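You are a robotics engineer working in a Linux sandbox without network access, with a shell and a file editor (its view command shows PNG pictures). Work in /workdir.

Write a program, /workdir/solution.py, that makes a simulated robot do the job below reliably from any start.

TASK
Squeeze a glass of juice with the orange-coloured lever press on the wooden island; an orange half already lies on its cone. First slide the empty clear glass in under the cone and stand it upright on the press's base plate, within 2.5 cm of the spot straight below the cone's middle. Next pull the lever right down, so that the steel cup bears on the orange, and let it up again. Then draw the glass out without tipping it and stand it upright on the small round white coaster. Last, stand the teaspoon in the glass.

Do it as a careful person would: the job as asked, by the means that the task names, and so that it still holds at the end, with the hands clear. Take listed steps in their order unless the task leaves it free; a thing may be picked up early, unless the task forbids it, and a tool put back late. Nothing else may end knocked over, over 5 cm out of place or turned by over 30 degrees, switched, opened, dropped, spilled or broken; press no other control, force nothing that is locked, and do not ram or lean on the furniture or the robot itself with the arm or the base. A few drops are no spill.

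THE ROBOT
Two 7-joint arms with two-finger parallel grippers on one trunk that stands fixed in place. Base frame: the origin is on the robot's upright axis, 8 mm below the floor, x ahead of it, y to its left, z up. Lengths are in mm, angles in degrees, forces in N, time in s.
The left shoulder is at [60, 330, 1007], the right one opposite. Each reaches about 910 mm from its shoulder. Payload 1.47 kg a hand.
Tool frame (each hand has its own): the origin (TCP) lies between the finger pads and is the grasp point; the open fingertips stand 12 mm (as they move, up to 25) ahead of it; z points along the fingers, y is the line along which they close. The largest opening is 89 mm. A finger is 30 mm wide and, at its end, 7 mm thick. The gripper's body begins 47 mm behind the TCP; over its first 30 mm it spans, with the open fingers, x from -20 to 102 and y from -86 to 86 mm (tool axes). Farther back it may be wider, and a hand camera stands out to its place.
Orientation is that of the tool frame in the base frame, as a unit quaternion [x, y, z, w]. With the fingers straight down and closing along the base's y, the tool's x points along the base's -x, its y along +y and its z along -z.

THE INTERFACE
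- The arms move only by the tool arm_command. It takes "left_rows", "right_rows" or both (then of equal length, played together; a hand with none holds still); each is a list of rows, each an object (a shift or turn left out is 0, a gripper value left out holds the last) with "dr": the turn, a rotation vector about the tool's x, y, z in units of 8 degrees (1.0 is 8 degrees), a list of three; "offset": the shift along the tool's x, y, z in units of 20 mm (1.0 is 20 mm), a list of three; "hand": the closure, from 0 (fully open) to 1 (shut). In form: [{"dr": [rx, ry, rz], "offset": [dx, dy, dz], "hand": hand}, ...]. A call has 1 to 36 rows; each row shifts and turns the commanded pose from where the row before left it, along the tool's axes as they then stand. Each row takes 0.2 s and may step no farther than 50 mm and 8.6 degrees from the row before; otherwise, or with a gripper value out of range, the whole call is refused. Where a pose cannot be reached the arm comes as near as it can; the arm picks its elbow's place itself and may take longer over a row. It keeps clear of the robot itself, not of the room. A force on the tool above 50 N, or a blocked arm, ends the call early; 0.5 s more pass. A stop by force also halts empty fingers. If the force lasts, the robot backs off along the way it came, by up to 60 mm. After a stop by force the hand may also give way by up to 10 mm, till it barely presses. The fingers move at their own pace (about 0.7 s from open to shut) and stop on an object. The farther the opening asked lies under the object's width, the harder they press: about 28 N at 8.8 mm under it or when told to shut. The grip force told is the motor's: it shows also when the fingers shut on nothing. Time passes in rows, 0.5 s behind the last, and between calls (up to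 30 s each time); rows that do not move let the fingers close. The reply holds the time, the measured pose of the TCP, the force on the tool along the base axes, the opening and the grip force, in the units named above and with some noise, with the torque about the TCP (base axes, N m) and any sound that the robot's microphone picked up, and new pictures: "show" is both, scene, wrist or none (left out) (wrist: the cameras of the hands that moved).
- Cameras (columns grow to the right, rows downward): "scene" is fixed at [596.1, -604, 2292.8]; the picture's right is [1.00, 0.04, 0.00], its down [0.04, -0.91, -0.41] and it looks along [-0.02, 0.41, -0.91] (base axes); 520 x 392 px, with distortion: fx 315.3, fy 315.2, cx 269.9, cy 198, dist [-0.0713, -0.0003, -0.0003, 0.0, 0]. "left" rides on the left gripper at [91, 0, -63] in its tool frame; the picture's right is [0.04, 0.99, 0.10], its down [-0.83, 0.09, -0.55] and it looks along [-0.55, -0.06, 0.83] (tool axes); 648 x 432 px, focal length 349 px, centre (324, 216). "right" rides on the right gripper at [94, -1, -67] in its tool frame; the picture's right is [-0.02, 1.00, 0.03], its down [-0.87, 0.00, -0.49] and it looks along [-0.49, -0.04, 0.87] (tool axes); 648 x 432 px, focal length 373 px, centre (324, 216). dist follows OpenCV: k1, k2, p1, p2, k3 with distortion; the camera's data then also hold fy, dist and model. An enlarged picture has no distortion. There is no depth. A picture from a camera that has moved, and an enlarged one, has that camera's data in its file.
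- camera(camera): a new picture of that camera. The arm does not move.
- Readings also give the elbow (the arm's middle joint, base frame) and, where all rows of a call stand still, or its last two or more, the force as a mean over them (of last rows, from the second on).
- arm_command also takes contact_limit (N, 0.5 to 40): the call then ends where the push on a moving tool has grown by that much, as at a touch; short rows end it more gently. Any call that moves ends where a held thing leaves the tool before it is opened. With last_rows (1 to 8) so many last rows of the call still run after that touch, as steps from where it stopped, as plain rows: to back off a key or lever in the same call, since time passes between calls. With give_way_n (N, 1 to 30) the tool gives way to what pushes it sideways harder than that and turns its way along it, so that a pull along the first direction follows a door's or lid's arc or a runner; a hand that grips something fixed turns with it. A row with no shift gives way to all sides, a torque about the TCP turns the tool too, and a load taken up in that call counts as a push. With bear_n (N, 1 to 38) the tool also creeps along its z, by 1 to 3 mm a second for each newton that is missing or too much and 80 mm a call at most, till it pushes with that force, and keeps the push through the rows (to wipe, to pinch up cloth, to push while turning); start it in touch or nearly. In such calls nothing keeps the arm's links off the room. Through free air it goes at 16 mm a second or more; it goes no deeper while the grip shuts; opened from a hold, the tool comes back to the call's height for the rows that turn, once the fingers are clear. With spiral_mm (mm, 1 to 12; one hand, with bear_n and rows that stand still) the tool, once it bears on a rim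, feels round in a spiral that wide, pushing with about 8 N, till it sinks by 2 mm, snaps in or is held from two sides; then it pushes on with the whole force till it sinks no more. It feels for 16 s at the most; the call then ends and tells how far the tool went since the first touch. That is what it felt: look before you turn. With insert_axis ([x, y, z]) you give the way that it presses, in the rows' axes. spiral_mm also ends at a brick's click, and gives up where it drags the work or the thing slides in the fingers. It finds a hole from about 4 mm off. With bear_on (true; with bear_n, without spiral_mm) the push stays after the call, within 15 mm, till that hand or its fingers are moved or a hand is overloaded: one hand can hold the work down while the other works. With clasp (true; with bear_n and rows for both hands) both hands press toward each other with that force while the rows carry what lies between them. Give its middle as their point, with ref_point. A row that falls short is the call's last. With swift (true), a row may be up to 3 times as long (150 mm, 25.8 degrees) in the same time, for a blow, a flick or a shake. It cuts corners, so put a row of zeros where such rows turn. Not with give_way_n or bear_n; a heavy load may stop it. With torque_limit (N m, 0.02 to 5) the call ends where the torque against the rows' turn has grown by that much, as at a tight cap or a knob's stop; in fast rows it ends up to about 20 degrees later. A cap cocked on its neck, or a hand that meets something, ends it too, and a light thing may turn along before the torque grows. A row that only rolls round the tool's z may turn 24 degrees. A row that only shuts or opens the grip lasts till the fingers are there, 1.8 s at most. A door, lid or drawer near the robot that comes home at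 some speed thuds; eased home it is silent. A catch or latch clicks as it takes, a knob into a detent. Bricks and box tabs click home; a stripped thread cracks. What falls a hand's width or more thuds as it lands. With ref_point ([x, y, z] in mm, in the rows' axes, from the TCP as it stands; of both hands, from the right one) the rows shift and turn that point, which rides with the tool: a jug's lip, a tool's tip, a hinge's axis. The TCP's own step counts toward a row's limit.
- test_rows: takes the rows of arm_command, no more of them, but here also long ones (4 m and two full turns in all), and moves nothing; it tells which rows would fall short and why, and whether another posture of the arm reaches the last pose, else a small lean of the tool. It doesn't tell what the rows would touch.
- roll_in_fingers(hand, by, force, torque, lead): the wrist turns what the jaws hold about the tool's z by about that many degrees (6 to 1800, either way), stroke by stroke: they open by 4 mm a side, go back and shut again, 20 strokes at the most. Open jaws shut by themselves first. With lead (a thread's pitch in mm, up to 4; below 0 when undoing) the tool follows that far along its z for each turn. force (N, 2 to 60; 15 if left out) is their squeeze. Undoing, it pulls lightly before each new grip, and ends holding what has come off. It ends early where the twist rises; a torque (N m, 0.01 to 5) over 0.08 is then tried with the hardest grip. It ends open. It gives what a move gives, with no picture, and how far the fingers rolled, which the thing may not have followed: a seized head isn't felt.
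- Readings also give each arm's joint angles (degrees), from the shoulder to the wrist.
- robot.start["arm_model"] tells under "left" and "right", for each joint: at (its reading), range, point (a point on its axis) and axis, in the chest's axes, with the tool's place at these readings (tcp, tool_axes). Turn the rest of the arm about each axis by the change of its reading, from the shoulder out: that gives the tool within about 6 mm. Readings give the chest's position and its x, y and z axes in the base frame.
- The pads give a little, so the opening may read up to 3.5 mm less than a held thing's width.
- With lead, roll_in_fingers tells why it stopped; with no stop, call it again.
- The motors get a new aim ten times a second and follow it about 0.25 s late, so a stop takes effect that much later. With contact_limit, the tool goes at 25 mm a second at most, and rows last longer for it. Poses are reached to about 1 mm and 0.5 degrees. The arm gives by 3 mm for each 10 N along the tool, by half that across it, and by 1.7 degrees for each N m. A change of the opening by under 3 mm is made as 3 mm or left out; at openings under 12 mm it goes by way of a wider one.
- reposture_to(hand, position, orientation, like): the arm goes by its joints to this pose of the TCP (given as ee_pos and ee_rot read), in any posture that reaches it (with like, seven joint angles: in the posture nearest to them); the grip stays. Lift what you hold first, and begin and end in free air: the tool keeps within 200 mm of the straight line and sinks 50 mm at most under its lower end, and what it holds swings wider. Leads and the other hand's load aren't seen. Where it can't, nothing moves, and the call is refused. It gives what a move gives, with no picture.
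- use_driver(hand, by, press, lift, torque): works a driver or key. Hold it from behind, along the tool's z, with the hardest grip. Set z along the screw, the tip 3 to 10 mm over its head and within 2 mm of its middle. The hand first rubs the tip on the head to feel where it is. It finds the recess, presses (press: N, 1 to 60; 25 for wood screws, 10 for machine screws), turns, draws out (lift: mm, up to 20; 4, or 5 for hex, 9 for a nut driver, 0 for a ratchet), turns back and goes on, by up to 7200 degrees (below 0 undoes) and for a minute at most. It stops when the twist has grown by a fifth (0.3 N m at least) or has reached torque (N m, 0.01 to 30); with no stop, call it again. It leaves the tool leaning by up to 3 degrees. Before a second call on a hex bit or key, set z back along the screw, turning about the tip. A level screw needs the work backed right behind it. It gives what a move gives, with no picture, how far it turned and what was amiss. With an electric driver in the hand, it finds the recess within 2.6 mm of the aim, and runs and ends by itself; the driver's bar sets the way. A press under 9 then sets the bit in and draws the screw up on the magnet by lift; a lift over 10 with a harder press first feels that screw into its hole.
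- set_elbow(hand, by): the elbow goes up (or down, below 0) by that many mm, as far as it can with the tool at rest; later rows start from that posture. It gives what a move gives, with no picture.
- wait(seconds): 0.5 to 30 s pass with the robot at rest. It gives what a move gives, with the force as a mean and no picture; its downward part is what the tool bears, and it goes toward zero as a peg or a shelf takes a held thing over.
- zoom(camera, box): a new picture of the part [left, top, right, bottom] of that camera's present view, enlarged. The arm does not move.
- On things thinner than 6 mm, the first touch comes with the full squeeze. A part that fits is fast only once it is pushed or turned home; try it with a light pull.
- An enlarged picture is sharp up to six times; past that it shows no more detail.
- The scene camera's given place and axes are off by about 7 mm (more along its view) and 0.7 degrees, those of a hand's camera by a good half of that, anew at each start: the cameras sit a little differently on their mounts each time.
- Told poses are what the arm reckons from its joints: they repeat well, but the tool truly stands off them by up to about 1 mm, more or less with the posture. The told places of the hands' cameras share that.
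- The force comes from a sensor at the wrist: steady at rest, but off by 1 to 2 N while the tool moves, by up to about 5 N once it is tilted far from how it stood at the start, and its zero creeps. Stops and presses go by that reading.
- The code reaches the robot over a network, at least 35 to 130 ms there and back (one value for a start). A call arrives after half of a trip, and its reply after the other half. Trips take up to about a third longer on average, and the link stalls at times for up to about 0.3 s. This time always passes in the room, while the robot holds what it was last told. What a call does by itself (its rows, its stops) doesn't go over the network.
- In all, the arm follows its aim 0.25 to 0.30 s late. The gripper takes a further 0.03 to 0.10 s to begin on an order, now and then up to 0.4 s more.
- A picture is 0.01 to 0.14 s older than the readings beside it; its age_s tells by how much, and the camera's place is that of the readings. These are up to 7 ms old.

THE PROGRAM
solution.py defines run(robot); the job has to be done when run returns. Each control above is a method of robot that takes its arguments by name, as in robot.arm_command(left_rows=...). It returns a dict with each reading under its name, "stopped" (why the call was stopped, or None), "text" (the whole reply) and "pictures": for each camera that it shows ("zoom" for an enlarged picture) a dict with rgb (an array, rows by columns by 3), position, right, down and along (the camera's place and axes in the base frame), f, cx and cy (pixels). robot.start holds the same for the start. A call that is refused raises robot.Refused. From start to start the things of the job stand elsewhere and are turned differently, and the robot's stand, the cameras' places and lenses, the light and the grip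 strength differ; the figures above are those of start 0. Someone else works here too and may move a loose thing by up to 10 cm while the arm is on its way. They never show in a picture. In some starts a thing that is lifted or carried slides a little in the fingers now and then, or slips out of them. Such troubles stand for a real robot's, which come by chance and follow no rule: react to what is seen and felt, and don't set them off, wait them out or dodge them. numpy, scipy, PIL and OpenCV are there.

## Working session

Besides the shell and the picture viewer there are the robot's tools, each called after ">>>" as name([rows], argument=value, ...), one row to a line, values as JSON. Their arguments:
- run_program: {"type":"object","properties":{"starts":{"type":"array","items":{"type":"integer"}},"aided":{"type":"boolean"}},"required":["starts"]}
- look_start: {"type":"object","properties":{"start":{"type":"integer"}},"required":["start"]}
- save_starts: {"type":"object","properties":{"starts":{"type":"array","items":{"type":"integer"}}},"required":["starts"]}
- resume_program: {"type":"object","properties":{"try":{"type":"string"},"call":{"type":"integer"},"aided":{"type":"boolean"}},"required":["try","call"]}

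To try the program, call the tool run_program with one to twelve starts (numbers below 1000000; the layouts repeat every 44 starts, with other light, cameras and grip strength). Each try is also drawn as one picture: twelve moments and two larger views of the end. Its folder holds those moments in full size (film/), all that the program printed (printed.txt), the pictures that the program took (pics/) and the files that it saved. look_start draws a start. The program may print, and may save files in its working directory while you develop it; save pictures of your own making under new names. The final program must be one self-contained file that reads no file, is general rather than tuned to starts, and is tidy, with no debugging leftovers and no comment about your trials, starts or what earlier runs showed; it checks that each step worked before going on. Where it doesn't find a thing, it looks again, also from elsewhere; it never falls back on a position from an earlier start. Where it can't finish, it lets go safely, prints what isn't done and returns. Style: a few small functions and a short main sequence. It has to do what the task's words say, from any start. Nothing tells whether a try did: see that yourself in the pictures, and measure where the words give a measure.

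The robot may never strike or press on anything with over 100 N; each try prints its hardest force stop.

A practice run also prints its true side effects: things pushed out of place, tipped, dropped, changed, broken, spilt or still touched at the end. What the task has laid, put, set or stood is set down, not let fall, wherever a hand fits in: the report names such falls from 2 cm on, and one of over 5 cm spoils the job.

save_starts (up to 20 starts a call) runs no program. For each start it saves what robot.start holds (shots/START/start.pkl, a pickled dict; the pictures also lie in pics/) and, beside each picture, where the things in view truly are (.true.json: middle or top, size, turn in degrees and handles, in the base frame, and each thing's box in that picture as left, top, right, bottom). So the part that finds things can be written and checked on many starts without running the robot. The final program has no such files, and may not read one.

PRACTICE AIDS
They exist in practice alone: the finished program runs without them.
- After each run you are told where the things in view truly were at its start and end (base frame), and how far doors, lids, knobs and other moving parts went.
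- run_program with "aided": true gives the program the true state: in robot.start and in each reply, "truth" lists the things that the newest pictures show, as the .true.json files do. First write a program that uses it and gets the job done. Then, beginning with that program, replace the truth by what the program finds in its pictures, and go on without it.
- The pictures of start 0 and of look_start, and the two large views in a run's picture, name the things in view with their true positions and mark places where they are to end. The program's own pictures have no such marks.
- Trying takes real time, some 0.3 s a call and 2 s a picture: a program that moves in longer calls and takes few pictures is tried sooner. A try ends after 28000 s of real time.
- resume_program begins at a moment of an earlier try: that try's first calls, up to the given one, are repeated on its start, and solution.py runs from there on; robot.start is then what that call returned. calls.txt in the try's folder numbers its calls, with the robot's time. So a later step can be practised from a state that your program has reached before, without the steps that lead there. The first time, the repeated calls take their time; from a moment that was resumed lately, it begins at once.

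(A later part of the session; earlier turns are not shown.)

View /tmp/a.png

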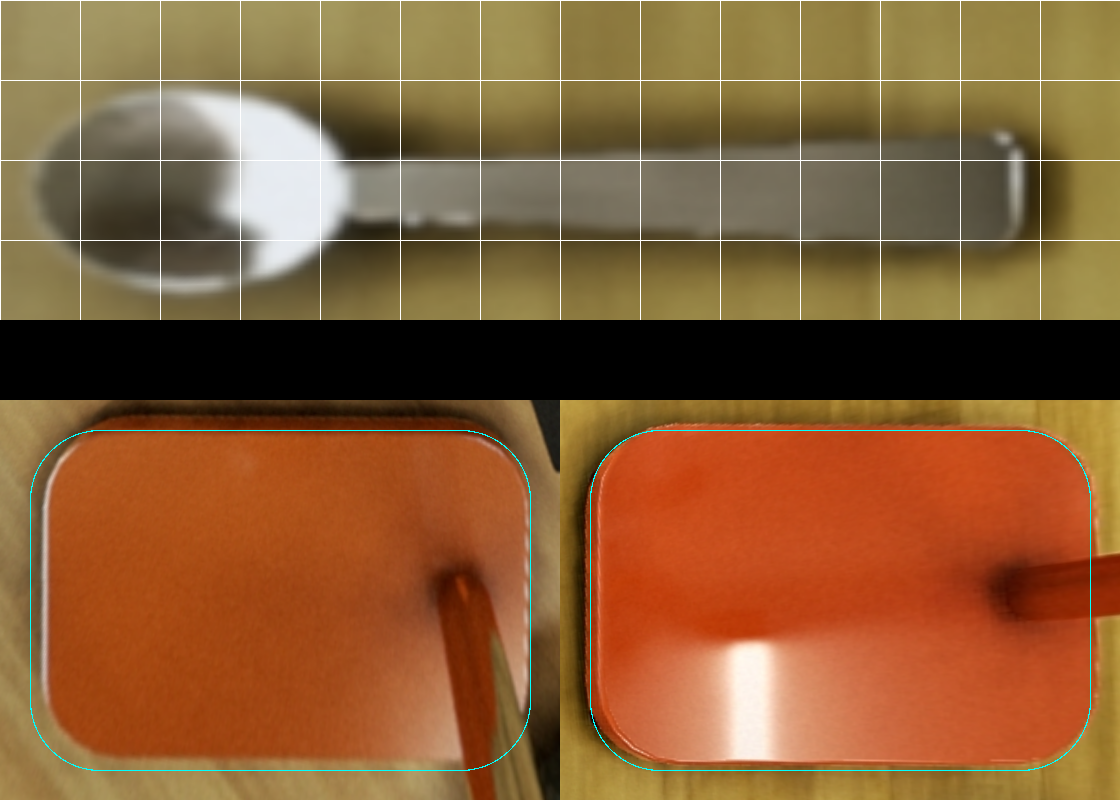

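```bash
cd /workdir && ls dev runs && cat dev/p_head.py dev/p_geom.py dev/p_arm.py
```

```text
dev:
base.py
data.py
e1.py
e2.py
e2b.py
e2c.py
e3.py
e4.py
e5.py
kin.py
kin0.py
meas.py
offline.py
p_arm.py
p_geom.py
p_head.py
p_motion.py
p_pic.py
p_plan.py
truth.py

runs:
003_start0
004_start0
005_start0
006_start0
007_start0
008_start0
009_start0
010_start1
010_start10
010_start14
010_start15
010_start19
010_start21
010_start23
010_start27
010_start30
010_start4
010_start5
010_start9
"""Squeeze a glass of juice with the lever press, stand it on the coaster and put the teaspoon in."""
import cv2
import numpy as np
from scipy import ndimage
from scipy.optimize import least_squares
from scipy.spatial.transform import Rotation

UP = np.array([0.0, 0.0, 1.0])
RNG = np.random.default_rng(0)

# The arm's links (mm), each in the frame of the joint before it.
UPPER_ARM = np.array([52.5, 0.0, 293.0])
FOREARM = np.array([-77.5, 0.0, 342.5])
WRIST = np.array([-76.0, 0.0, 246.7])
HALF_TURN = np.diag([-1.0, -1.0, 1.0])
# Balls (x, y, z, radius) that cover the hand without its fingers, the forearm and the upper arm.
HAND_BALLS = np.array([[0, 72, -60, 15], [0, -72, -60, 15], [0, 26, -70, 26], [0, -26, -70, 26],
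                       [0, 20, -112, 33], [0, -20, -112, 33], [90, 0, -83, 18], [55, 0, -110, 14],
                       [0, 0, -160, 39], [0, 0, -203, 38], [0, 0, -245, 38], [45, 0, -225, 40]], float)
FOREARM_BALLS = np.array([[-77, 45, 342, 44], [-77, -45, 342, 44], [-77, 40, 270, 44], [-77, -40, 270, 44],
                          [-77, 0, 200, 55], [-77, 0, 130, 55], [-45, 0, 60, 75], [0, 0, 0, 85]], float)
UPPER_ARM_BALLS = np.array([[10, 0, 210, 60], [0, 0, 130, 65], [0, 0, 60, 75], [0, 0, 0, 80]], float)
MAST = ([-100.0, 0.0, 700.0], [-70.0, 0.0, 1550.0])
STRETCHED = 36.0
FINGER_TIP = 23.0

# The press, in its own frame: origin on the table below the cone, x along the lever's axle, y to the back.
PLATE_HALF, PLATE_MIDDLE, PLATE_CORNER, PLATE_TOP = np.array([85.0, 125.0]), np.array([0.0, 20.0]), 35.0, 18.0
PIVOT = np.array([32.0, 110.0, 355.0])
LEVER_REST, LEVER_TRAVEL = 8.4, 85.0

CLUTTER_HEIGHT = 125.0
COASTER_TOP = 5.5
GLASS_FLOOR = 8.0
# The glass is held this far above its foot and ahead of the TCP, and carried just clear of the plate.
GRIP_HEIGHT, GRIP_AHEAD, CARRY_HEIGHT = 58.0, 4.0, PLATE_TOP + 9.0


class Trouble(Exception):
    """A step could not be done."""


# ---------------------------------------------------------------- geometry

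def norm(v):
    return np.linalg.norm(v, axis=-1)


def turn(axis, degrees):
    """Rotation matrices about axis 0, 1 or 2."""
    angle = np.radians(degrees)
    i, j = (axis + 1) % 3, (axis + 2) % 3
    m = np.zeros(np.shape(angle) + (3, 3))
    m[..., axis, axis] = 1
    m[..., i, i] = m[..., j, j] = np.cos(angle)
    m[..., j, i] = np.sin(angle)
    m[..., i, j] = -m[..., j, i]
    return m


def transposed(m):
    return np.swapaxes(m, -1, -2)


def rotated(m, v):
    return np.einsum("...ij,...j->...i", m, v)


def pose_of(position, axes):
    """4 x 4 poses from positions and rotation matrices."""
    m = np.zeros(np.broadcast_shapes(np.shape(position)[:-1], np.shape(axes)[:-2]) + (4, 4))
    m[..., :3, :3], m[..., :3, 3], m[..., 3, 3] = axes, position, 1
    return m


def placed(pose, points):
    """Points given in a pose's frame, in the base frame."""
    return np.asarray(points) @ transposed(pose[..., :3, :3]) + pose[..., None, :3, 3]


def shifted(pose, ahead=0.0, up=0.0):
    """The pose moved along its own z and along the vertical."""
    step = np.asarray(ahead)[..., None] * pose[..., :3, 2] + np.asarray(up)[..., None] * UP
    return pose_of(pose[..., :3, 3] + step, pose[..., :3, :3])


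def pointing(heading, dip):
    """Tool axes with the fingers along a compass heading, dipped below level, and the camera on top."""
    return turn(2, heading) @ turn(1, 90.0 + np.asarray(dip)) @ HALF_TURN


def heading_of(v):
    return np.degrees(np.arctan2(v[..., 1], v[..., 0]))


def at_height(xy, z):
    xy = np.asarray(xy)[..., :2]
    return np.concatenate([xy, np.broadcast_to(z, xy.shape[:-1])[..., None]], axis=-1)


def between(a, b, step=25.0, swing=7.0):
    """Poses along the straight way from a to b, b included."""
    shift = b[..., :3, 3] - a[..., :3, 3]
    spin = Rotation.from_matrix(transposed(a[..., :3, :3]) @ b[..., :3, :3]).as_rotvec()
    count = int(max(np.max(norm(shift)) / step, np.degrees(np.max(norm(spin))) / swing)) + 1
    return [pose_of(a[..., :3, 3] + shift * t, a[..., :3, :3] @ Rotation.from_rotvec(spin * t).as_matrix())
            for t in np.arange(1, count + 1) / count]


def to_rod(points, a, b):
    """Distance of points from the line segment a-b."""
    a, along = np.asarray(a, float), np.subtract(b, a)
    t = np.clip((points - a) @ along / (along @ along), 0, 1)
    return norm(points - a - t[..., None] * along)


def to_slab(sideways, z, low, high):
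    """Distance from an upright prism, given the distance from its outline."""
    over = np.maximum(low - z, z - high)
    return np.hypot(np.maximum(sideways, 0), np.maximum(over, 0)) + np.minimum(np.maximum(sideways, over), 0)


def to_plate(xy):
    """Distance from the outline of the press's plate, in the press's frame."""
    d = np.abs(xy - PLATE_MIDDLE) - (PLATE_HALF - PLATE_CORNER)
    return norm(np.maximum(d, 0)) + np.minimum(d.max(axis=-1), 0) - PLATE_CORNER


def lever_frame(angle):
    """The lever's frame in the press's frame, z along the lever, when it is pulled by this angle."""
    return pose_of(PIVOT, turn(0, LEVER_REST + angle))


# ---------------------------------------------------------------- the arms

class Arm:
    """One arm: its readings, its commands and its kinematics (joint angles in degrees, many at once)."""

    def __init__(self, robot, name, readings):
        self.robot, self.name, self.readings = robot, name, readings
        model = readings["arm_model"][name]
        self.shoulder = np.add(readings["chest position"], model["point"][0])
        self.limits = np.array(model["range"]).T
        self.signs = np.where(np.arange(7) % 2, 1.0, np.sign(model["axis"][0][2]))
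        self.home, self.aim = self.pose, self.pose

    @property
    def joints(self):
        return self.signs * self.readings[self.name + "_joint angles"]

    @property
    def pose(self):
        axes = Rotation.from_quat(self.readings[self.name + "_ee_rot"]).as_matrix()
        return pose_of(self.readings[self.name + "_ee_pos"], axes)

    @property
    def opening(self):
        return self.readings[self.name + "_width"]

    @property
    def force(self):
        return np.array(self.readings[self.name + "_force"])

    def send(self, rows, **options):
        """Play rows; returns why they ended early, or None."""
        reply = self.robot.arm_command(**{self.name + "_rows": rows}, **options)
        self.readings.update(reply)
        return reply["stopped"] or ("out of reach" if "out of reach" in reply["text"] else None)

    def move(self, *goals, step=35.0, swing=8.0, **options):
        """Go straight from pose to pose, in rows of this size; returns why the arm stopped early, or None."""
        path = [self.aim]
        for goal in goals:
            path += between(path[-1], goal, step, swing)
        for first in range(0, len(path) - 1, 36):
            part = np.array(path[first:first + 37])
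            changes = np.linalg.inv(part[:-1]) @ part[1:]
            spins = Rotation.from_matrix(changes[:, :3, :3]).as_rotvec(degrees=True)
            stop = self.send([{"offset": (change[:3, 3] / 20).tolist(), "dr": (spin / 8).tolist()}
                              for change, spin in zip(changes, spins)], **options)
            self.aim = part[-1]
            if stop:
                turned = np.abs(self.aim - self.pose)[:3, :3].max() > 0.015
                self.aim = self.pose if turned else pose_of(self.pose[:3, 3], self.aim[:3, :3])
                return stop
        return None

    def open_to(self, width):
        self.send([{"hand": float(np.clip(1 - width / 89.0, 0, 1))}, {}])

    def rest(self, seconds=0.5):
        self.readings.update(self.robot.wait(seconds=seconds))

    def links(self, joints):
        """The axes of the seven links, and the elbow, the wrist and the tool's pose."""
        axes = [turn(2, joints[..., 0])]
        for i in range(1, 7):
            axes.append(axes[-1] @ turn(2 - i % 2, joints[..., i]))
        elbow = self.shoulder + axes[2] @ UPPER_ARM
        wrist = elbow + axes[3] @ FOREARM
        return axes, elbow, wrist, pose_of(wrist + axes[5] @ WRIST, axes[6] @ HALF_TURN)

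    def tool(self, joints):
        return self.links(joints)[3]

    def balls(self, joints, opening=89.0):
        """Centres and radii of the balls that cover the arm: fingers, hand, forearm, upper arm."""
        axes, elbow, _, tool = self.links(joints)
        fingers = np.array([[0, side * (opening / 2 + 3), z, 15] for side in (1, -1) for z in (3, -25)])
        parts = [(tool, fingers), (tool, HAND_BALLS), (pose_of(elbow, axes[3]), FOREARM_BALLS),
                 (pose_of(self.shoulder, axes[2]), UPPER_ARM_BALLS)]
        return (np.concatenate([placed(frame, balls[:, :3]) for frame, balls in parts], axis=-2),
                np.concatenate([balls[:, 3] for _, balls in parts]))

    def any_posture(self, poses):
        """For each pose one of the postures that reach it, picked by chance; NaN where the pick fails."""
        count = len(poses)
        q7 = RNG.uniform(*self.limits[:, 6], count)
        hand = poses[:, :3, :3] @ HALF_TURN @ turn(2, -q7)
        reach = poses[:, :3, 3] - self.shoulder - hand @ WRIST
        upper, fore = norm(UPPER_ARM), norm(FOREARM)
        with np.errstate(invalid="ignore"):
            bend = np.arccos((norm(reach) ** 2 - upper ** 2 - fore ** 2) / (2 * upper * fore))
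            q4 = np.degrees(bend + np.arcsin(UPPER_ARM[0] / upper) - np.arcsin(FOREARM[0] / fore))
            in_fore, in_hand = turn(1, -q4) @ UPPER_ARM + FOREARM, rotated(transposed(hand), reach)
            flex = np.arccos(in_fore[:, 2] / np.hypot(in_hand[:, 0], in_hand[:, 2]))
        q6 = np.degrees(RNG.choice([-1, 1], count) * flex - np.arctan2(in_hand[:, 0], in_hand[:, 2]))
        q5 = heading_of(in_fore) - heading_of(rotated(turn(1, q6), in_hand))
        top = hand @ turn(1, -q6) @ turn(2, -q5) @ turn(1, -q4)
        side = RNG.choice([-1, 1], (count, 1))
        q1, q3 = heading_of(side * top[:, :, 2]), heading_of(side * top[:, 2] * [-1, 1, 1])
        q2 = side[:, 0] * np.degrees(np.arccos(np.clip(top[:, 2, 2], -1, 1)))
        return (np.stack([q1, q2, q3, q4, q5, q6, q7], axis=1) + 180) % 360 - 180

    def stepped(self, joints, poses):
        """The postures after a short step to these poses, made with the least joint motion, as the arm does."""
        axes, elbow, wrist, tool = self.links(joints)
        tip = tool[:, :3, 3]
        spins = np.stack([axes[i][:, :, 2 - i % 2] for i in range(7)], axis=1)
        levers = np.stack([tip - p for p in [self.shoulder] * 3 + [elbow, wrist, wrist, tip]], axis=1)
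        effect = np.concatenate([np.cross(spins, levers) / 1000, spins], axis=2)
        twist = 0.5 * np.cross(transposed(tool[:, :3, :3]), transposed(poses[:, :3, :3])).sum(axis=1)
        error = np.concatenate([(poses[:, :3, 3] - tip) / 1000, twist], axis=1)[..., None]
        step = effect @ np.linalg.solve(transposed(effect) @ effect + 1e-6 * np.eye(6), error)
        return joints + np.degrees(step[..., 0])
```

```bash
cd /workdir && cat dev/p_plan.py dev/p_motion.py dev/p_pic.py
```

```text
# ---------------------------------------------------------------- planning

TOO_NEAR = 100.0


def room_distance(cell, points, skip):
    """Distance of points from the things on the table, but for those named in skip."""
    height = points[..., 2] - cell.table
    local = (points - cell.press[:3, 3]) @ cell.press[:3, :3]
    from_cone = norm(local[..., :2])
    gaps = [to_slab(cell.clutter(points), height, -99, CLUTTER_HEIGHT),
            to_slab(to_plate(local[..., :2]), height, -99, PLATE_TOP),
            to_slab(from_cone - 60, height, 158, 300),
            to_slab(np.hypot(local[..., 0], local[..., 1] - PIVOT[1]) - 14, height, 0, PIVOT[2]),
            to_rod(local, [0, 0, 165], [0, PIVOT[1], 165]) - 16,
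            to_rod(local, [0, 0, 300], [0, PIVOT[1], 345]) - 30]
    if "lever" not in skip:
        gaps.append(to_rod(local, *placed(lever_frame(0), [[0, 0, 0], [0, 0, 240]])) - 15)
    if "glass" not in skip and cell.glass is not None:
        gaps.append(to_slab(norm(points[..., :2] - cell.glass[:2]) - 35, height, 0, cell.glass[2] - cell.table + 92))
    return np.min(gaps, axis=0)


def risk(cell, arm, joints, skip=(), opening=89.0, load=0.0, margin=0.0):
    """How near postures come to a joint's end, the room or the robot: 0 well clear, TOO_NEAR or more too near.

    load is the radius of a ball round the tool that covers what it carries.
    """
    centres, radii = arm.balls(joints, opening)
    hand, moving = 4 + len(HAND_BALLS), len(radii) - len(UPPER_ARM_BALLS)
    points, size = centres[:, :moving], radii[:moving]
    tip = centres[:, [0, 2]].mean(axis=1, keepdims=True)
    other = cell.other(arm)
    other_centres, other_radii = other.balls(other.joints)
    squares = (points ** 2).sum(-1)[..., None] - 2 * points @ other_centres.T + (other_centres ** 2).sum(-1)
    room = [room_distance(cell, points, skip) - size,
            points[:, 4:, 2] - size[4:] - cell.table - 8,
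            tip[..., 2] - cell.table,
            (np.sqrt(np.abs(squares)) - other_radii).min(axis=-1) - size - 20]
    if load:
        room.append(room_distance(cell, at_height(tip, np.maximum(tip[..., 2], cell.table + 90)), skip) - load)
    outer, outer_size = points[:, :hand + 2], size[:hand + 2]
    body = [to_rod(outer, arm.shoulder - 300 * UP, arm.shoulder) - 80 - outer_size,
            norm(outer - centres[:, [moving]]) - 60 - outer_size,
            norm(outer - centres[:, [moving + 1]]) - 65 - outer_size,
            to_rod(points, *MAST) - 70 - size]
    angles = [joints - arm.limits[0] - 6, arm.limits[1] - joints - 6, joints[:, [3]] - STRETCHED]
    slack = np.concatenate([(g - margin) / 35 for g in room] + [g / 35 for g in body] + [a / 20 for a in angles], 1)
    least = slack.min(axis=1)
    return np.where(least > 0, (np.maximum(1 - slack, 0) ** 3).sum(axis=1), TOO_NEAR * (1 - least))


def rehearse(cell, arm, joints, legs):
    """The cost of each variant of a motion, infinite where it fails.

    Each leg is a pair: the poses that the variants go to in a straight line, and the options for risk.
    """
    cost, alive, start = np.zeros(len(joints)), np.arange(len(joints)), arm.tool(joints)
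    allowed = np.maximum(risk(cell, arm, joints, **legs[0][1]) + 2, TOO_NEAR)
    for goal, options in legs:
        live, worst = np.arange(len(alive)), np.zeros(len(alive))
        for pose in between(start[alive], goal[alive], 30.0, 8.0):
            moved = arm.stepped(joints, pose[live])
            travel, danger, who = norm(moved - joints), risk(cell, arm, moved, **options), alive[live]
            keep = (travel < 30) & (danger < allowed[who])
            allowed[who] = np.clip(danger + 2, TOO_NEAR, allowed[who])
            cost[who] += np.where(keep, travel / 200, np.inf)
            worst[live] = np.maximum(worst[live], np.minimum(danger, 10))
            joints, live = moved[keep], live[keep]
            if not len(live):
                return cost
        cost[alive] += worst
        alive, start = alive[live], goal
    return cost


def promising(cell, arm, motion, count):
    """The best of many chance variants of a motion for this arm: their costs, choices and first postures.

    motion(arm, choices) gives the legs and a cost of its own for each row of choices between -1 and 1.
    """
    choices = RNG.uniform(-1, 1, (20 * count, 8))
    legs, _ = motion(arm, choices)
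    spans = [norm(poses[:, :3, 3] - WRIST[2] * poses[:, :3, 2] - arm.shoulder) for poses, _ in legs]
    which = np.flatnonzero(np.max(spans, axis=0) < norm(UPPER_ARM) + norm(FOREARM) + 40)
    which = np.resize(which, 20 * count * bool(len(which)))
    joints = arm.any_posture(legs[0][0][which])
    usable = np.flatnonzero(((joints > arm.limits[0]) & (joints < arm.limits[1])).all(axis=1))[:3 * count]
    usable = usable[risk(cell, arm, joints[usable], **legs[0][1]) < TOO_NEAR][:count] if len(usable) else usable
    if not len(usable):
        return np.zeros(0), choices[:0], joints[:0]
    choices, joints = choices[which[usable]], joints[usable]
    legs, cost = motion(arm, choices)
    cost = cost + rehearse(cell, arm, joints, legs) + norm(joints - arm.joints) / 200
    best = np.argsort(cost)[:min(20, np.isfinite(cost).sum())]
    return cost[best], choices[best], joints[best]


def best_way(cell, arm, motion, choices, goals, count):
    """The cheapest of many ways to begin and make one of these variants: its cost, choices and poses."""
    which = np.resize(np.arange(len(goals)), count)
    start, goals = np.tile(arm.joints, (count, 1)), goals[which]
    detour = RNG.normal(0, 1, (count, 7)) * np.linspace(0, 60, count)[:, None]
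    way = [(arm.tool(start + t * (goals - start) + 4 * t * (1 - t) * detour), {"margin": 12.0 * (t < 0.9)})
           for t in np.linspace(0, 1, 9)[1:]]
    legs, cost = motion(arm, choices[which])
    cost = cost + rehearse(cell, arm, start, way + legs)
    best = np.argmin(cost)
    return cost[best], choices[which[[best]]], [poses[best] for poses, _ in way]


def plan(cell, motion, arms=None):
    """The arm, the choices and the way to the first pose with which a motion is best made, or None."""
    for count in (400, 1500):
        options = [(arm, *promising(cell, arm, motion, count)) for arm in arms or cell.arms]
        found, least = None, np.inf
        for arm, costs, choices, goals in sorted((o for o in options if len(o[1])), key=lambda o: o[1][0]):
            if costs[0] < least:
                cost, choice, way = best_way(cell, arm, motion, choices, goals, count // 2)
                if cost < least:
                    found, least = (arm, choice, way), cost
        if found:
            cell.last_cost = least  #DEV
            return found
    return None


# ---------------------------------------------------------------- motions

def glass_motion(cell, goal):
    """Take the glass from the side, carry it level and low to goal(), set it down and draw back."""
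    def motion(arm, u):
        def grip(foot, heading):
            return shifted(pose_of(foot + GRIP_HEIGHT * UP, pointing(heading, 3.0)), -GRIP_AHEAD)

        def carried(foot, heading, back=False):
            under_cone = norm((foot - cell.press[:3, 3])[..., :2]) < 80
            return shifted(grip(at_height(foot, cell.table + CARRY_HEIGHT), heading), -80.0 * (back & under_cone))

        source, target = cell.glass, goal()
        first = heading_of(source - arm.shoulder) + 110 * u[:, 0]
        last = heading_of(target - arm.shoulder) + 110 * u[:, 1]
        if norm((target - cell.press[:3, 3])[:2]) < 80:
            target = target - 5.0 * pointing(last, 0.0)[..., 2]
        via = (source + target) / 2 + at_height(170 * u[:, 2:4] ** 3, 0.0)
        take, leave = grip(source, first), grip(target, last)
        free, holding = {"skip": ["glass"]}, {"skip": ["glass"], "opening": 64.0, "load": 36.0}
        return [(shifted(take, -130, 60), {}), (shifted(take, -75, 5), free), (take, free),
                (carried(source, first), holding), (carried(source, first, True), holding),
                (carried(via, (first + last) / 2 + 30 * u[:, 4] ** 3), holding),
                (carried(target, last, True), holding), (carried(target, last), holding), (leave, free),
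                (shifted(leave, -75, 3), free), (shifted(leave, -130, 60), free)], 0.0
    return motion


def lever_motion(cell, angles=(0, 17, 34, 51, 68, LEVER_TRAVEL, 68, 51, 34, 17, 0)):
    """Take the lever by its grip, lead it through these angles and draw back."""
    def motion(arm, u):
        around, rise, radius = 90 + 130 * u[:, 0], 15 + 30 * u[:, 1], 202 + 22 * u[:, 2]
        hold = pose_of(radius[:, None] * UP, pointing(around, -rise) @ turn(2, 180.0 * (u[:, 3] > 0.5)))
        arc = [cell.press @ lever_frame(angle) @ hold for angle in angles]
        legs = [(pose, {"skip": ["lever"], "opening": 30.0}) for pose in arc]
        cost = 3 * np.sin(np.radians(around)) ** 2 + (rise / 45) ** 2 + 0.3 * (u[:, 2] - 0.4) ** 2
        return [(shifted(arc[0], -90), {})] + legs + [(shifted(arc[-1], -90), {"skip": ["lever"]})], cost
    return motion


def pinch(tilt, flip):
    """The tool's pose in the frame of a point on the table, when the tilted fingertips pinch there."""
    axes = turn(1, 180.0 + tilt)
    corner = np.stack([-11.5 * np.clip(tilt / 12.0, -1, 1), 0 * tilt, FINGER_TIP - 3.5 + 0 * tilt], axis=-1)
    position = -rotated(axes, corner)
    position[..., 2] = 3.5 + 11.5 * np.abs(axes[..., 2, 0]) - (FINGER_TIP - 3.5) * axes[..., 2, 2]
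    return pose_of(position, axes @ turn(2, 180.0 * flip))


def spoon_motion(cell):
    """Pinch the end of the spoon's handle, turn the bowl down, lower it into the glass and draw back."""
    def motion(arm, u):
        tilt, lean = 12 * u[:, 0] ** 3, 18 * u[:, 1]
        reach = cell.spoon_length - 13.0
        hold = pose_of([reach, 0, 0], np.eye(3)) @ pinch(tilt, u[:, 2] > 0)
        take = cell.spoon @ hold
        axes = turn(2, 180 * u[:, 3]) @ turn(1, lean - 90.0)
        stood = pose_of(cell.glass + GLASS_FLOOR * UP - at_height(40 * axes[..., 0] + 4 * axes[..., 2], 0.0), axes)
        leave = stood @ hold
        raised, over = shifted(take, up=150), shifted(leave, up=105)
        spin = Rotation.from_matrix(transposed(raised[:, :3, :3]) @ over[:, :3, :3]).as_rotvec()
        midway = raised[:, :3, :3] @ Rotation.from_rotvec(spin / 2).as_matrix()
        via = pose_of((raised[:, :3, 3] + over[:, :3, 3]) / 2 + at_height(100 * u[:, 4:6] ** 3, 0.0),
                      turn(2, 90 * u[:, 6] ** 3) @ midway)
        narrow, holding = {"opening": 40.0}, {"opening": 12.0, "load": 60.0}
        inside = {"opening": 30.0, "skip": ["glass"]}
        return [(shifted(take, up=90), narrow), (take, narrow), (raised, narrow), (via, holding), (over, holding),
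                (leave, inside), (shifted(leave, -80, 25), inside),
                (shifted(leave, -110, 70), inside)], (tilt / 8) ** 2 + (lean / 25) ** 2
    return motion


def fetch_motion(cell, goal):
    """Pinch the spoon in its middle with a leaning hand and lay it down at this pose."""
    def motion(arm, u):
        tilt, skew = 58 * u[:, 0], 30 * u[:, 1]
        hold = pose_of([cell.spoon_length * 0.62, 0, 0], turn(2, skew)) @ pinch(tilt, u[:, 2] > 0)
        take, leave, narrow = cell.spoon @ hold, goal @ hold, {"opening": 45.0}
        return [(shifted(take, -70, 30), narrow), (shifted(take, up=15), narrow), (take, narrow),
                (shifted(take, up=15), narrow), (shifted(leave, up=15), narrow), (leave, narrow),
                (shifted(leave, -40, 60), narrow)], (tilt / 45) ** 2 + (skew / 15) ** 2
    return motion


def single_motion(poses_of):
    """Go to one of the poses that poses_of(arm, choices) gives along with their costs."""
    def motion(arm, u):
        poses, cost = poses_of(arm, u)
        return [(poses, {"margin": 12.0})], cost
    return motion


# ---------------------------------------------------------------- pictures

class Picture:
    """A picture with its camera."""

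    def __init__(self, data):
        self.rgb = np.asarray(data["rgb"], np.float32)
        self.position = np.array(data["position"], float)
        self.axes = np.column_stack([data["right"], data["down"], data["along"]])
        self.f, self.centre = data["f"], np.array([data["cx"], data["cy"]])
        self.size = np.array(self.rgb.shape[1::-1])

    def pixels(self, points):
        local = (np.asarray(points) - self.position) @ self.axes
        return self.centre + self.f * local[..., :2] / np.maximum(local[..., 2:], 1.0)

    def shows(self, points):
        pixels = self.pixels(points)
        return ((pixels > 1) & (pixels < self.size - 2)).all(axis=-1)

    def read(self, image, pixels):
        """The values of an image of this picture's size at a two-dimensional array of pixels."""
        return cv2.remap(image, pixels.astype(np.float32), None, cv2.INTER_LINEAR, borderMode=cv2.BORDER_REPLICATE)


class Grid:
    """A level raster on which pictures are laid out as if seen from straight above."""

    def __init__(self, low, high, z, pitch):
        self.low, self.pitch = np.array(low, float), pitch
        x, y = np.meshgrid(np.arange(low[0], high[0], pitch), np.arange(low[1], high[1], pitch))
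        self.points = at_height(np.stack([x, y], axis=-1), z)

    def view(self, pictures):
        """The colours on the raster, and where it is seen at all."""
        rgb, seen = np.zeros(self.points.shape, np.float32), np.zeros(self.points.shape[:2], bool)
        for picture in pictures:
            new = picture.shows(self.points) & ~seen
            if new.any():
                span = self.pitch * picture.f / np.median(norm(self.points[new] - picture.position))
                smooth = cv2.GaussianBlur(picture.rgb, (0, 0), 0.4 * span)
                rgb[new] = picture.read(smooth, picture.pixels(self.points))[new]
                seen |= new
        return rgb, seen
```

```bash
cd /workdir && cat dev/e4.py dev/e5.py dev/data.py dev/truth.py dev/offline.py mont.py
```

```text
np.set_printoptions(precision=1,suppress=True,linewidth=170)
class Cell:
    def __init__(s,robot):
        s.robot=robot; rd=dict(robot.start); s.arms=[Arm(robot,h,rd) for h in ('left','right')]; s.T={}; s.take(rd['truth'])
    def take(s,L):
        d={}
        for x in L: d.setdefault(x['name'],x)
        s.T.update(d);T=s.T
        st=T['citrus press cup stand']; s.table=st['top'][2]-18
        s.press=pose_of(at_height(st['top'],s.table),turn(2,st['yaw']-180)); s.glass=at_height(T['juice glass']['centre'],T['juice glass']['foot_top_z'][0])
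        s.coaster=at_height(T['coaster']['centre'],s.table+5.5); sp=T['teaspoon']; s.spoon_length=sp['size'][0]
        R=turn(2,sp['yaw']+180); s.spoon=pose_of(at_height(sp['centre'],s.table)-R[:,0]*s.spoon_length/2,R)
    def other(s,a): return s.arms[a is s.arms[0]]
    def clutter(s,p): return norm(p[...,:2]-[784,-199])-40
    def look(s,cam='scene',what='juice glass'):
        s.take(s.robot.camera(camera=cam)['truth']); print('   TRUE',s.T[what])
def log(a,tag,r=None):
    R=a.readings;print(tag,R['time_s'],a.pose[:3,3],'F',a.force,'M',R[a.name+'_moment'],'w',a.opening,R[a.name+'_finger_force'],r or '',[l for l in R['text'].split('\n') if not l.startswith(('left_','right_','chest','time','left joints','right joints'))] or '')
def carry(c,goal):
    m=glass_motion(c,lambda:goal); a,u,way=plan(c,m); P=[p[0] for p,_ in m(a,u)[0]]
    log(a,'way',a.move(*way,step=48)); c.look(a.name)
    log(a,'near',a.move(P[1],step=20)); c.look(a.name)
    log(a,'take',a.move(P[2],step=15)); a.open_to(0); log(a,'shut')
    log(a,'lift',a.move(P[3],step=10)); c.look(a.name)
    log(a,'carry',a.move(*P[4:7],step=20,swing=5)); c.look(a.name)
    log(a,'in',a.move(P[7],contact_limit=8))
    log(a,'down',a.move(shifted(P[8],up=-4),step=2,contact_limit=3));print(P[8][:3,3])
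    a.open_to(89);log(a,'open'); log(a,'back',a.move(*P[9:],step=20)); c.look(a.name)
    return a
def run(robot):
    c=Cell(robot)
    carry(c,c.press[:3,3]+18*UP)
    angles=list(range(0,71,10))+[74,78,81,84,87,80,70,50,30,10,0]
    a,u,way=plan(c,lever_motion(c)); P=[p[0] for p,_ in lever_motion(c,angles)(a,u)[0]]
    log(a,'way',a.move(*way,step=48)); c.look(a.name,'citrus press lever')
    log(a,'take',a.move(P[1],step=20)); a.open_to(0); log(a,'shut'); c.look(a.name,'citrus press lever')
    for an,p in zip(angles[1:],P[2:-1]):
        r=a.move(p,step=10,swing=3); a.rest(); Lf=(c.press@lever_frame(an))[:3,:3]
        print(an,'F lever',Lf.T@a.force,'err',Lf.T@(a.pose[:3,3]-p[:3,3]),'M',a.readings[a.name+'_moment'],a.opening,r)
        if an in(40,78,87): c.take(robot.camera(camera='scene')['truth']);print('   TRUE',c.T['citrus press lever']['now'],c.T['citrus press cup']['now'],c.T['citrus press']['centre'],c.T['orange half'])
    a.open_to(89); a.move(P[-1])
    carry(c,c.coaster)
    m=spoon_motion(c); a,u,way=plan(c,m); P=[p[0] for p,_ in m(a,u)[0]];print(u)
    log(a,'way',a.move(*way,step=48)); a.open_to(36); c.look(a.name,'teaspoon')
    log(a,'take',a.move(shifted(P[1],up=8),step=20)); log(a,'touch',a.move(shifted(P[1],up=-8),step=1.5,contact_limit=3));print(P[1][:3,3])
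    a.move(shifted(a.pose,up=3)); log(a,'up'); a.open_to(0); log(a,'shut'); c.look(a.name,'teaspoon')
    log(a,'lift',a.move(P[2],step=20)); c.look(a.name,'teaspoon')
    log(a,'over',a.move(*P[3:5],step=25)); c.look(a.name,'teaspoon')
    log(a,'down',a.move(shifted(P[5],up=-3),step=4,contact_limit=3));print(P[5][:3,3]); c.look(a.name,'teaspoon')
    a.open_to(30); log(a,'open');log(a,'back',a.move(*P[6:],step=20)); c.look(a.name,'teaspoon')
np.set_printoptions(precision=1,suppress=True,linewidth=170)
class Cell:
    def __init__(s,robot):
        s.robot=robot; rd=dict(robot.start); s.arms=[Arm(robot,h,rd) for h in ('left','right')]; s.T={}; s.take(rd['truth'])
    def take(s,L):
        d={}
        for x in L: d.setdefault(x['name'],x)
        s.T.update(d);T=s.T
        st=T['citrus press cup stand']; s.table=st['top'][2]-18
        s.press=pose_of(at_height(st['top'],s.table),turn(2,st['yaw']-180)); s.glass=at_height(T['juice glass']['centre'],T['juice glass']['foot_top_z'][0])
        s.coaster=at_height(T['coaster']['centre'],s.table+5.5); sp=T['teaspoon']; s.spoon_length=sp['size'][0]
        R=turn(2,sp['yaw']+180); s.spoon=pose_of(at_height(sp['centre'],s.table)-R[:,0]*s.spoon_length/2,R)
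    def other(s,a): return s.arms[a is s.arms[0]]
    def clutter(s,p): return np.zeros(p.shape[:-1])
    def look(s,cam='scene',what='juice glass'):
        s.take(s.robot.camera(camera=cam)['truth']); print('   TRUE',s.T[what])
def log(a,tag,r=None):
    R=a.readings;print(tag,R['time_s'],a.pose[:3,3],'F',a.force,'M',R[a.name+'_moment'],'w',a.opening,R[a.name+'_finger_force'],r or '',[l for l in R['text'].split('\n') if not l.startswith(('left_','right_','chest','time','left joints','right joints'))] or '')

def view(c,target,dist,elev,azc=None,azr=180):
    def poses(arm,u):
        az=(heading_of(target-arm.shoulder) if azc is None else azc)+azr*u[:,0]
        el=elev[0]+elev[1]*u[:,1]
        ax=pointing(az,el-30)
        cam=target-dist*pointing(az,el)[...,2]
        return pose_of(cam-ax@[90,0,-65],ax),u[:,1]**2
    m=single_motion(poses); r=plan(c,m)
    if r is None: print('noview');return
    a,u,way=r; r=a.move(*way,step=48)
    c.robot.camera(camera=a.name)
    d=np.linalg.inv(a.aim)@a.pose
    print(a.name[0],r or '',d[:3,3],Rotation.from_matrix(d[:3,:3]).as_rotvec(degrees=True),end=';')
def run(robot):
    c=Cell(robot)
    for j in range(3):
        for i in range(3):
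            robot.zoom(camera='scene',box=[i*170,j*128,i*170+180,j*128+136])
    yaw=heading_of(c.press[:3,0])
    view(c,c.press[:3,3]+40*UP,380,(45,12),yaw+45,70)
    view(c,c.coaster,280,(65,20))
    view(c,placed(c.spoon,[[60,0,0]])[0],240,(65,20))
    view(c,c.glass+85*UP,240,(50,20))
import sys,glob,json,time,os;sys.path.insert(0,'/workdir/dev')
from truth import *
from PIL import Image
import numpy as np
def src(names='head geom arm plan motion pic see'): return ''.join(open(f'/workdir/dev/p_{n}.py').read() for n in names.split() if os.path.exists(f'/workdir/dev/p_{n}.py'))
exec(compile(src(),'lib','exec'))
np.set_printoptions(precision=1,suppress=True,linewidth=170)
def load(f):
    j=json.load(open(f[:-4]+'.json')); j['rgb']=np.array(Image.open(f).convert('RGB')); return Picture(j)
def tiles(d): return [load(f) for f in sorted(glob.glob(d+'/pics/*zoom.png'))[:9]]
def hands(d): return [load(f) for f in sorted(glob.glob(d+'/pics/*_left.png')+glob.glob(d+'/pics/*_right.png')) if '000_' not in f]
S10=[1,4,5,9,10,14,15,19,21,23,27,30]
class T:
    def __init__(s,n):
        t=truth(n); st=t['citrus press cup stand']; s.table=st['top'][2]-18
        s.press=pose_of(at_height(st['top'],s.table),turn(2,st['yaw']-180)); s.glass=at_height(t['juice glass']['centre'],s.table); s.gsize=t['juice glass']['size']
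        s.coaster=at_height(t['coaster']['centre'],s.table+5.5); s.csize=t['coaster']['size'][0]; sp=t['teaspoon']; s.spoon_length=sp['size'][0]
        R=turn(2,sp['yaw']+180); s.spoon=pose_of(at_height(sp['centre'],s.table)-R[:,0]*s.spoon_length/2,R); s.spoon_mid=at_height(sp['centre'],s.table); s.t=t
def sheet(ims,cols,f='/tmp/a.png'):
    h=max(i.shape[0] for i in ims);w=max(i.shape[1] for i in ims)
    W=np.zeros((h*((len(ims)+cols-1)//cols),w*cols,3),np.uint8)
    for k,i in enumerate(ims):
        if i.ndim==2:i=np.dstack([i]*3)
        W[h*(k//cols):h*(k//cols)+i.shape[0],w*(k%cols):w*(k%cols)+i.shape[1]]=np.clip(i,0,255)
    Image.fromarray(W).save(f)
import json,pickle,numpy as np
def truth(s):
    d={}
    for cam in ('scene','left','right'):
        for x in json.load(open(f'/workdir/shots/{s}/pics/000_{cam}.true.json'))['things']: d.setdefault(x['name'],x)
    return d
def start(s): return pickle.load(open(f'/workdir/shots/{s}/start.pkl','rb'))
import sys,time;sys.path.insert(0,'dev')
from truth import *
exec(''.join(open(f'dev/p_{n}.py').read() for n in 'head geom arm plan motion'.split()))
np.set_printoptions(precision=0,suppress=True,linewidth=170)
class Cell:
    def __init__(s,n):
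        T=truth(n); rd=start(n); s.arms=[Arm(None,h,rd) for h in ('left','right')]
        st=T['citrus press cup stand']; s.table=st['top'][2]-18
        s.press=pose_of(at_height(st['top'],s.table),turn(2,st['yaw']-180)); s.glass=at_height(T['juice glass']['centre'],s.table)
        s.coaster=at_height(T['coaster']['centre'],s.table+5.5); sp=T['teaspoon']; s.spoon_length=sp['size'][0]
        R=turn(2,sp['yaw']+180); s.spoon=pose_of(at_height(sp['centre'],s.table)-R[:,0]*s.spoon_length/2,R)
    def other(s,a): return s.arms[a is s.arms[0]]
    def clutter(s,p): return np.full(p.shape[:-1],300.)
def go(arm,poses):
    q=arm.joints[None]
    for g in poses:
        for p in between(arm.tool(q),g[None],15,4): q=arm.stepped(q,p)
    arm.readings[arm.name+'_joint angles']=q[0]*arm.signs
def do(c,name,m,arms=None,show=None):
    t=time.time();r=plan(c,m,arms)
    if r is None: print(' ',name,'NONE %.0fs'%(time.time()-t),end=';');return None
    arm,u,way=r; legs,_=m(arm,u); go(arm,way); chk=rehearse(c,arm,arm.joints[None],legs)[0]; go(arm,[p[0] for p,_ in legs])
    if name: print(' ',name,arm.name[0],'%.1f/%.1f %.0fs'%(c.last_cost,chk,time.time()-t),show(u[0]) if show else '',end=';')
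    return arm
def home(c,arm):
    if arm: do(c,'',single_motion(lambda a,u:(np.tile(a.home,(len(u),1,1)),0.)),[arm])
for n in map(int,sys.argv[1:]):
    c=Cell(n);print(n,end=':')
    spot=c.press[:3,3]+18*UP
    a=do(c,'in',glass_motion(c,lambda:spot)); c.glass=spot; home(c,a)
    a=do(c,'lever',lever_motion(c),show=lambda u:np.array([90+130*u[0],15+30*u[1],202+22*u[2]])); home(c,a)
    a=do(c,'out',glass_motion(c,lambda:c.coaster)); c.glass=c.coaster; home(c,a)
    do(c,'spoon',spoon_motion(c),show=lambda u:np.array([12*u[0]**3,18*u[1],u[2]>0]))
    print(flush=True)
import sys
from PIL import Image
# mont.py out cols scale files...
out,cols,sc=sys.argv[1],int(sys.argv[2]),float(sys.argv[3])
ims=[Image.open(f).convert('RGB') for f in sys.argv[4:]]
ims=[i.resize((int(i.width*sc),int(i.height*sc)),Image.LANCZOS) for i in ims]
w=max(i.width for i in ims);h=max(i.height for i in ims)
W=Image.new('RGB',(w*cols,h*((len(ims)+cols-1)//cols)))
for k,i in enumerate(ims): W.paste(i,(w*(k%cols),h*(k//cols)))
W.save(out)
```

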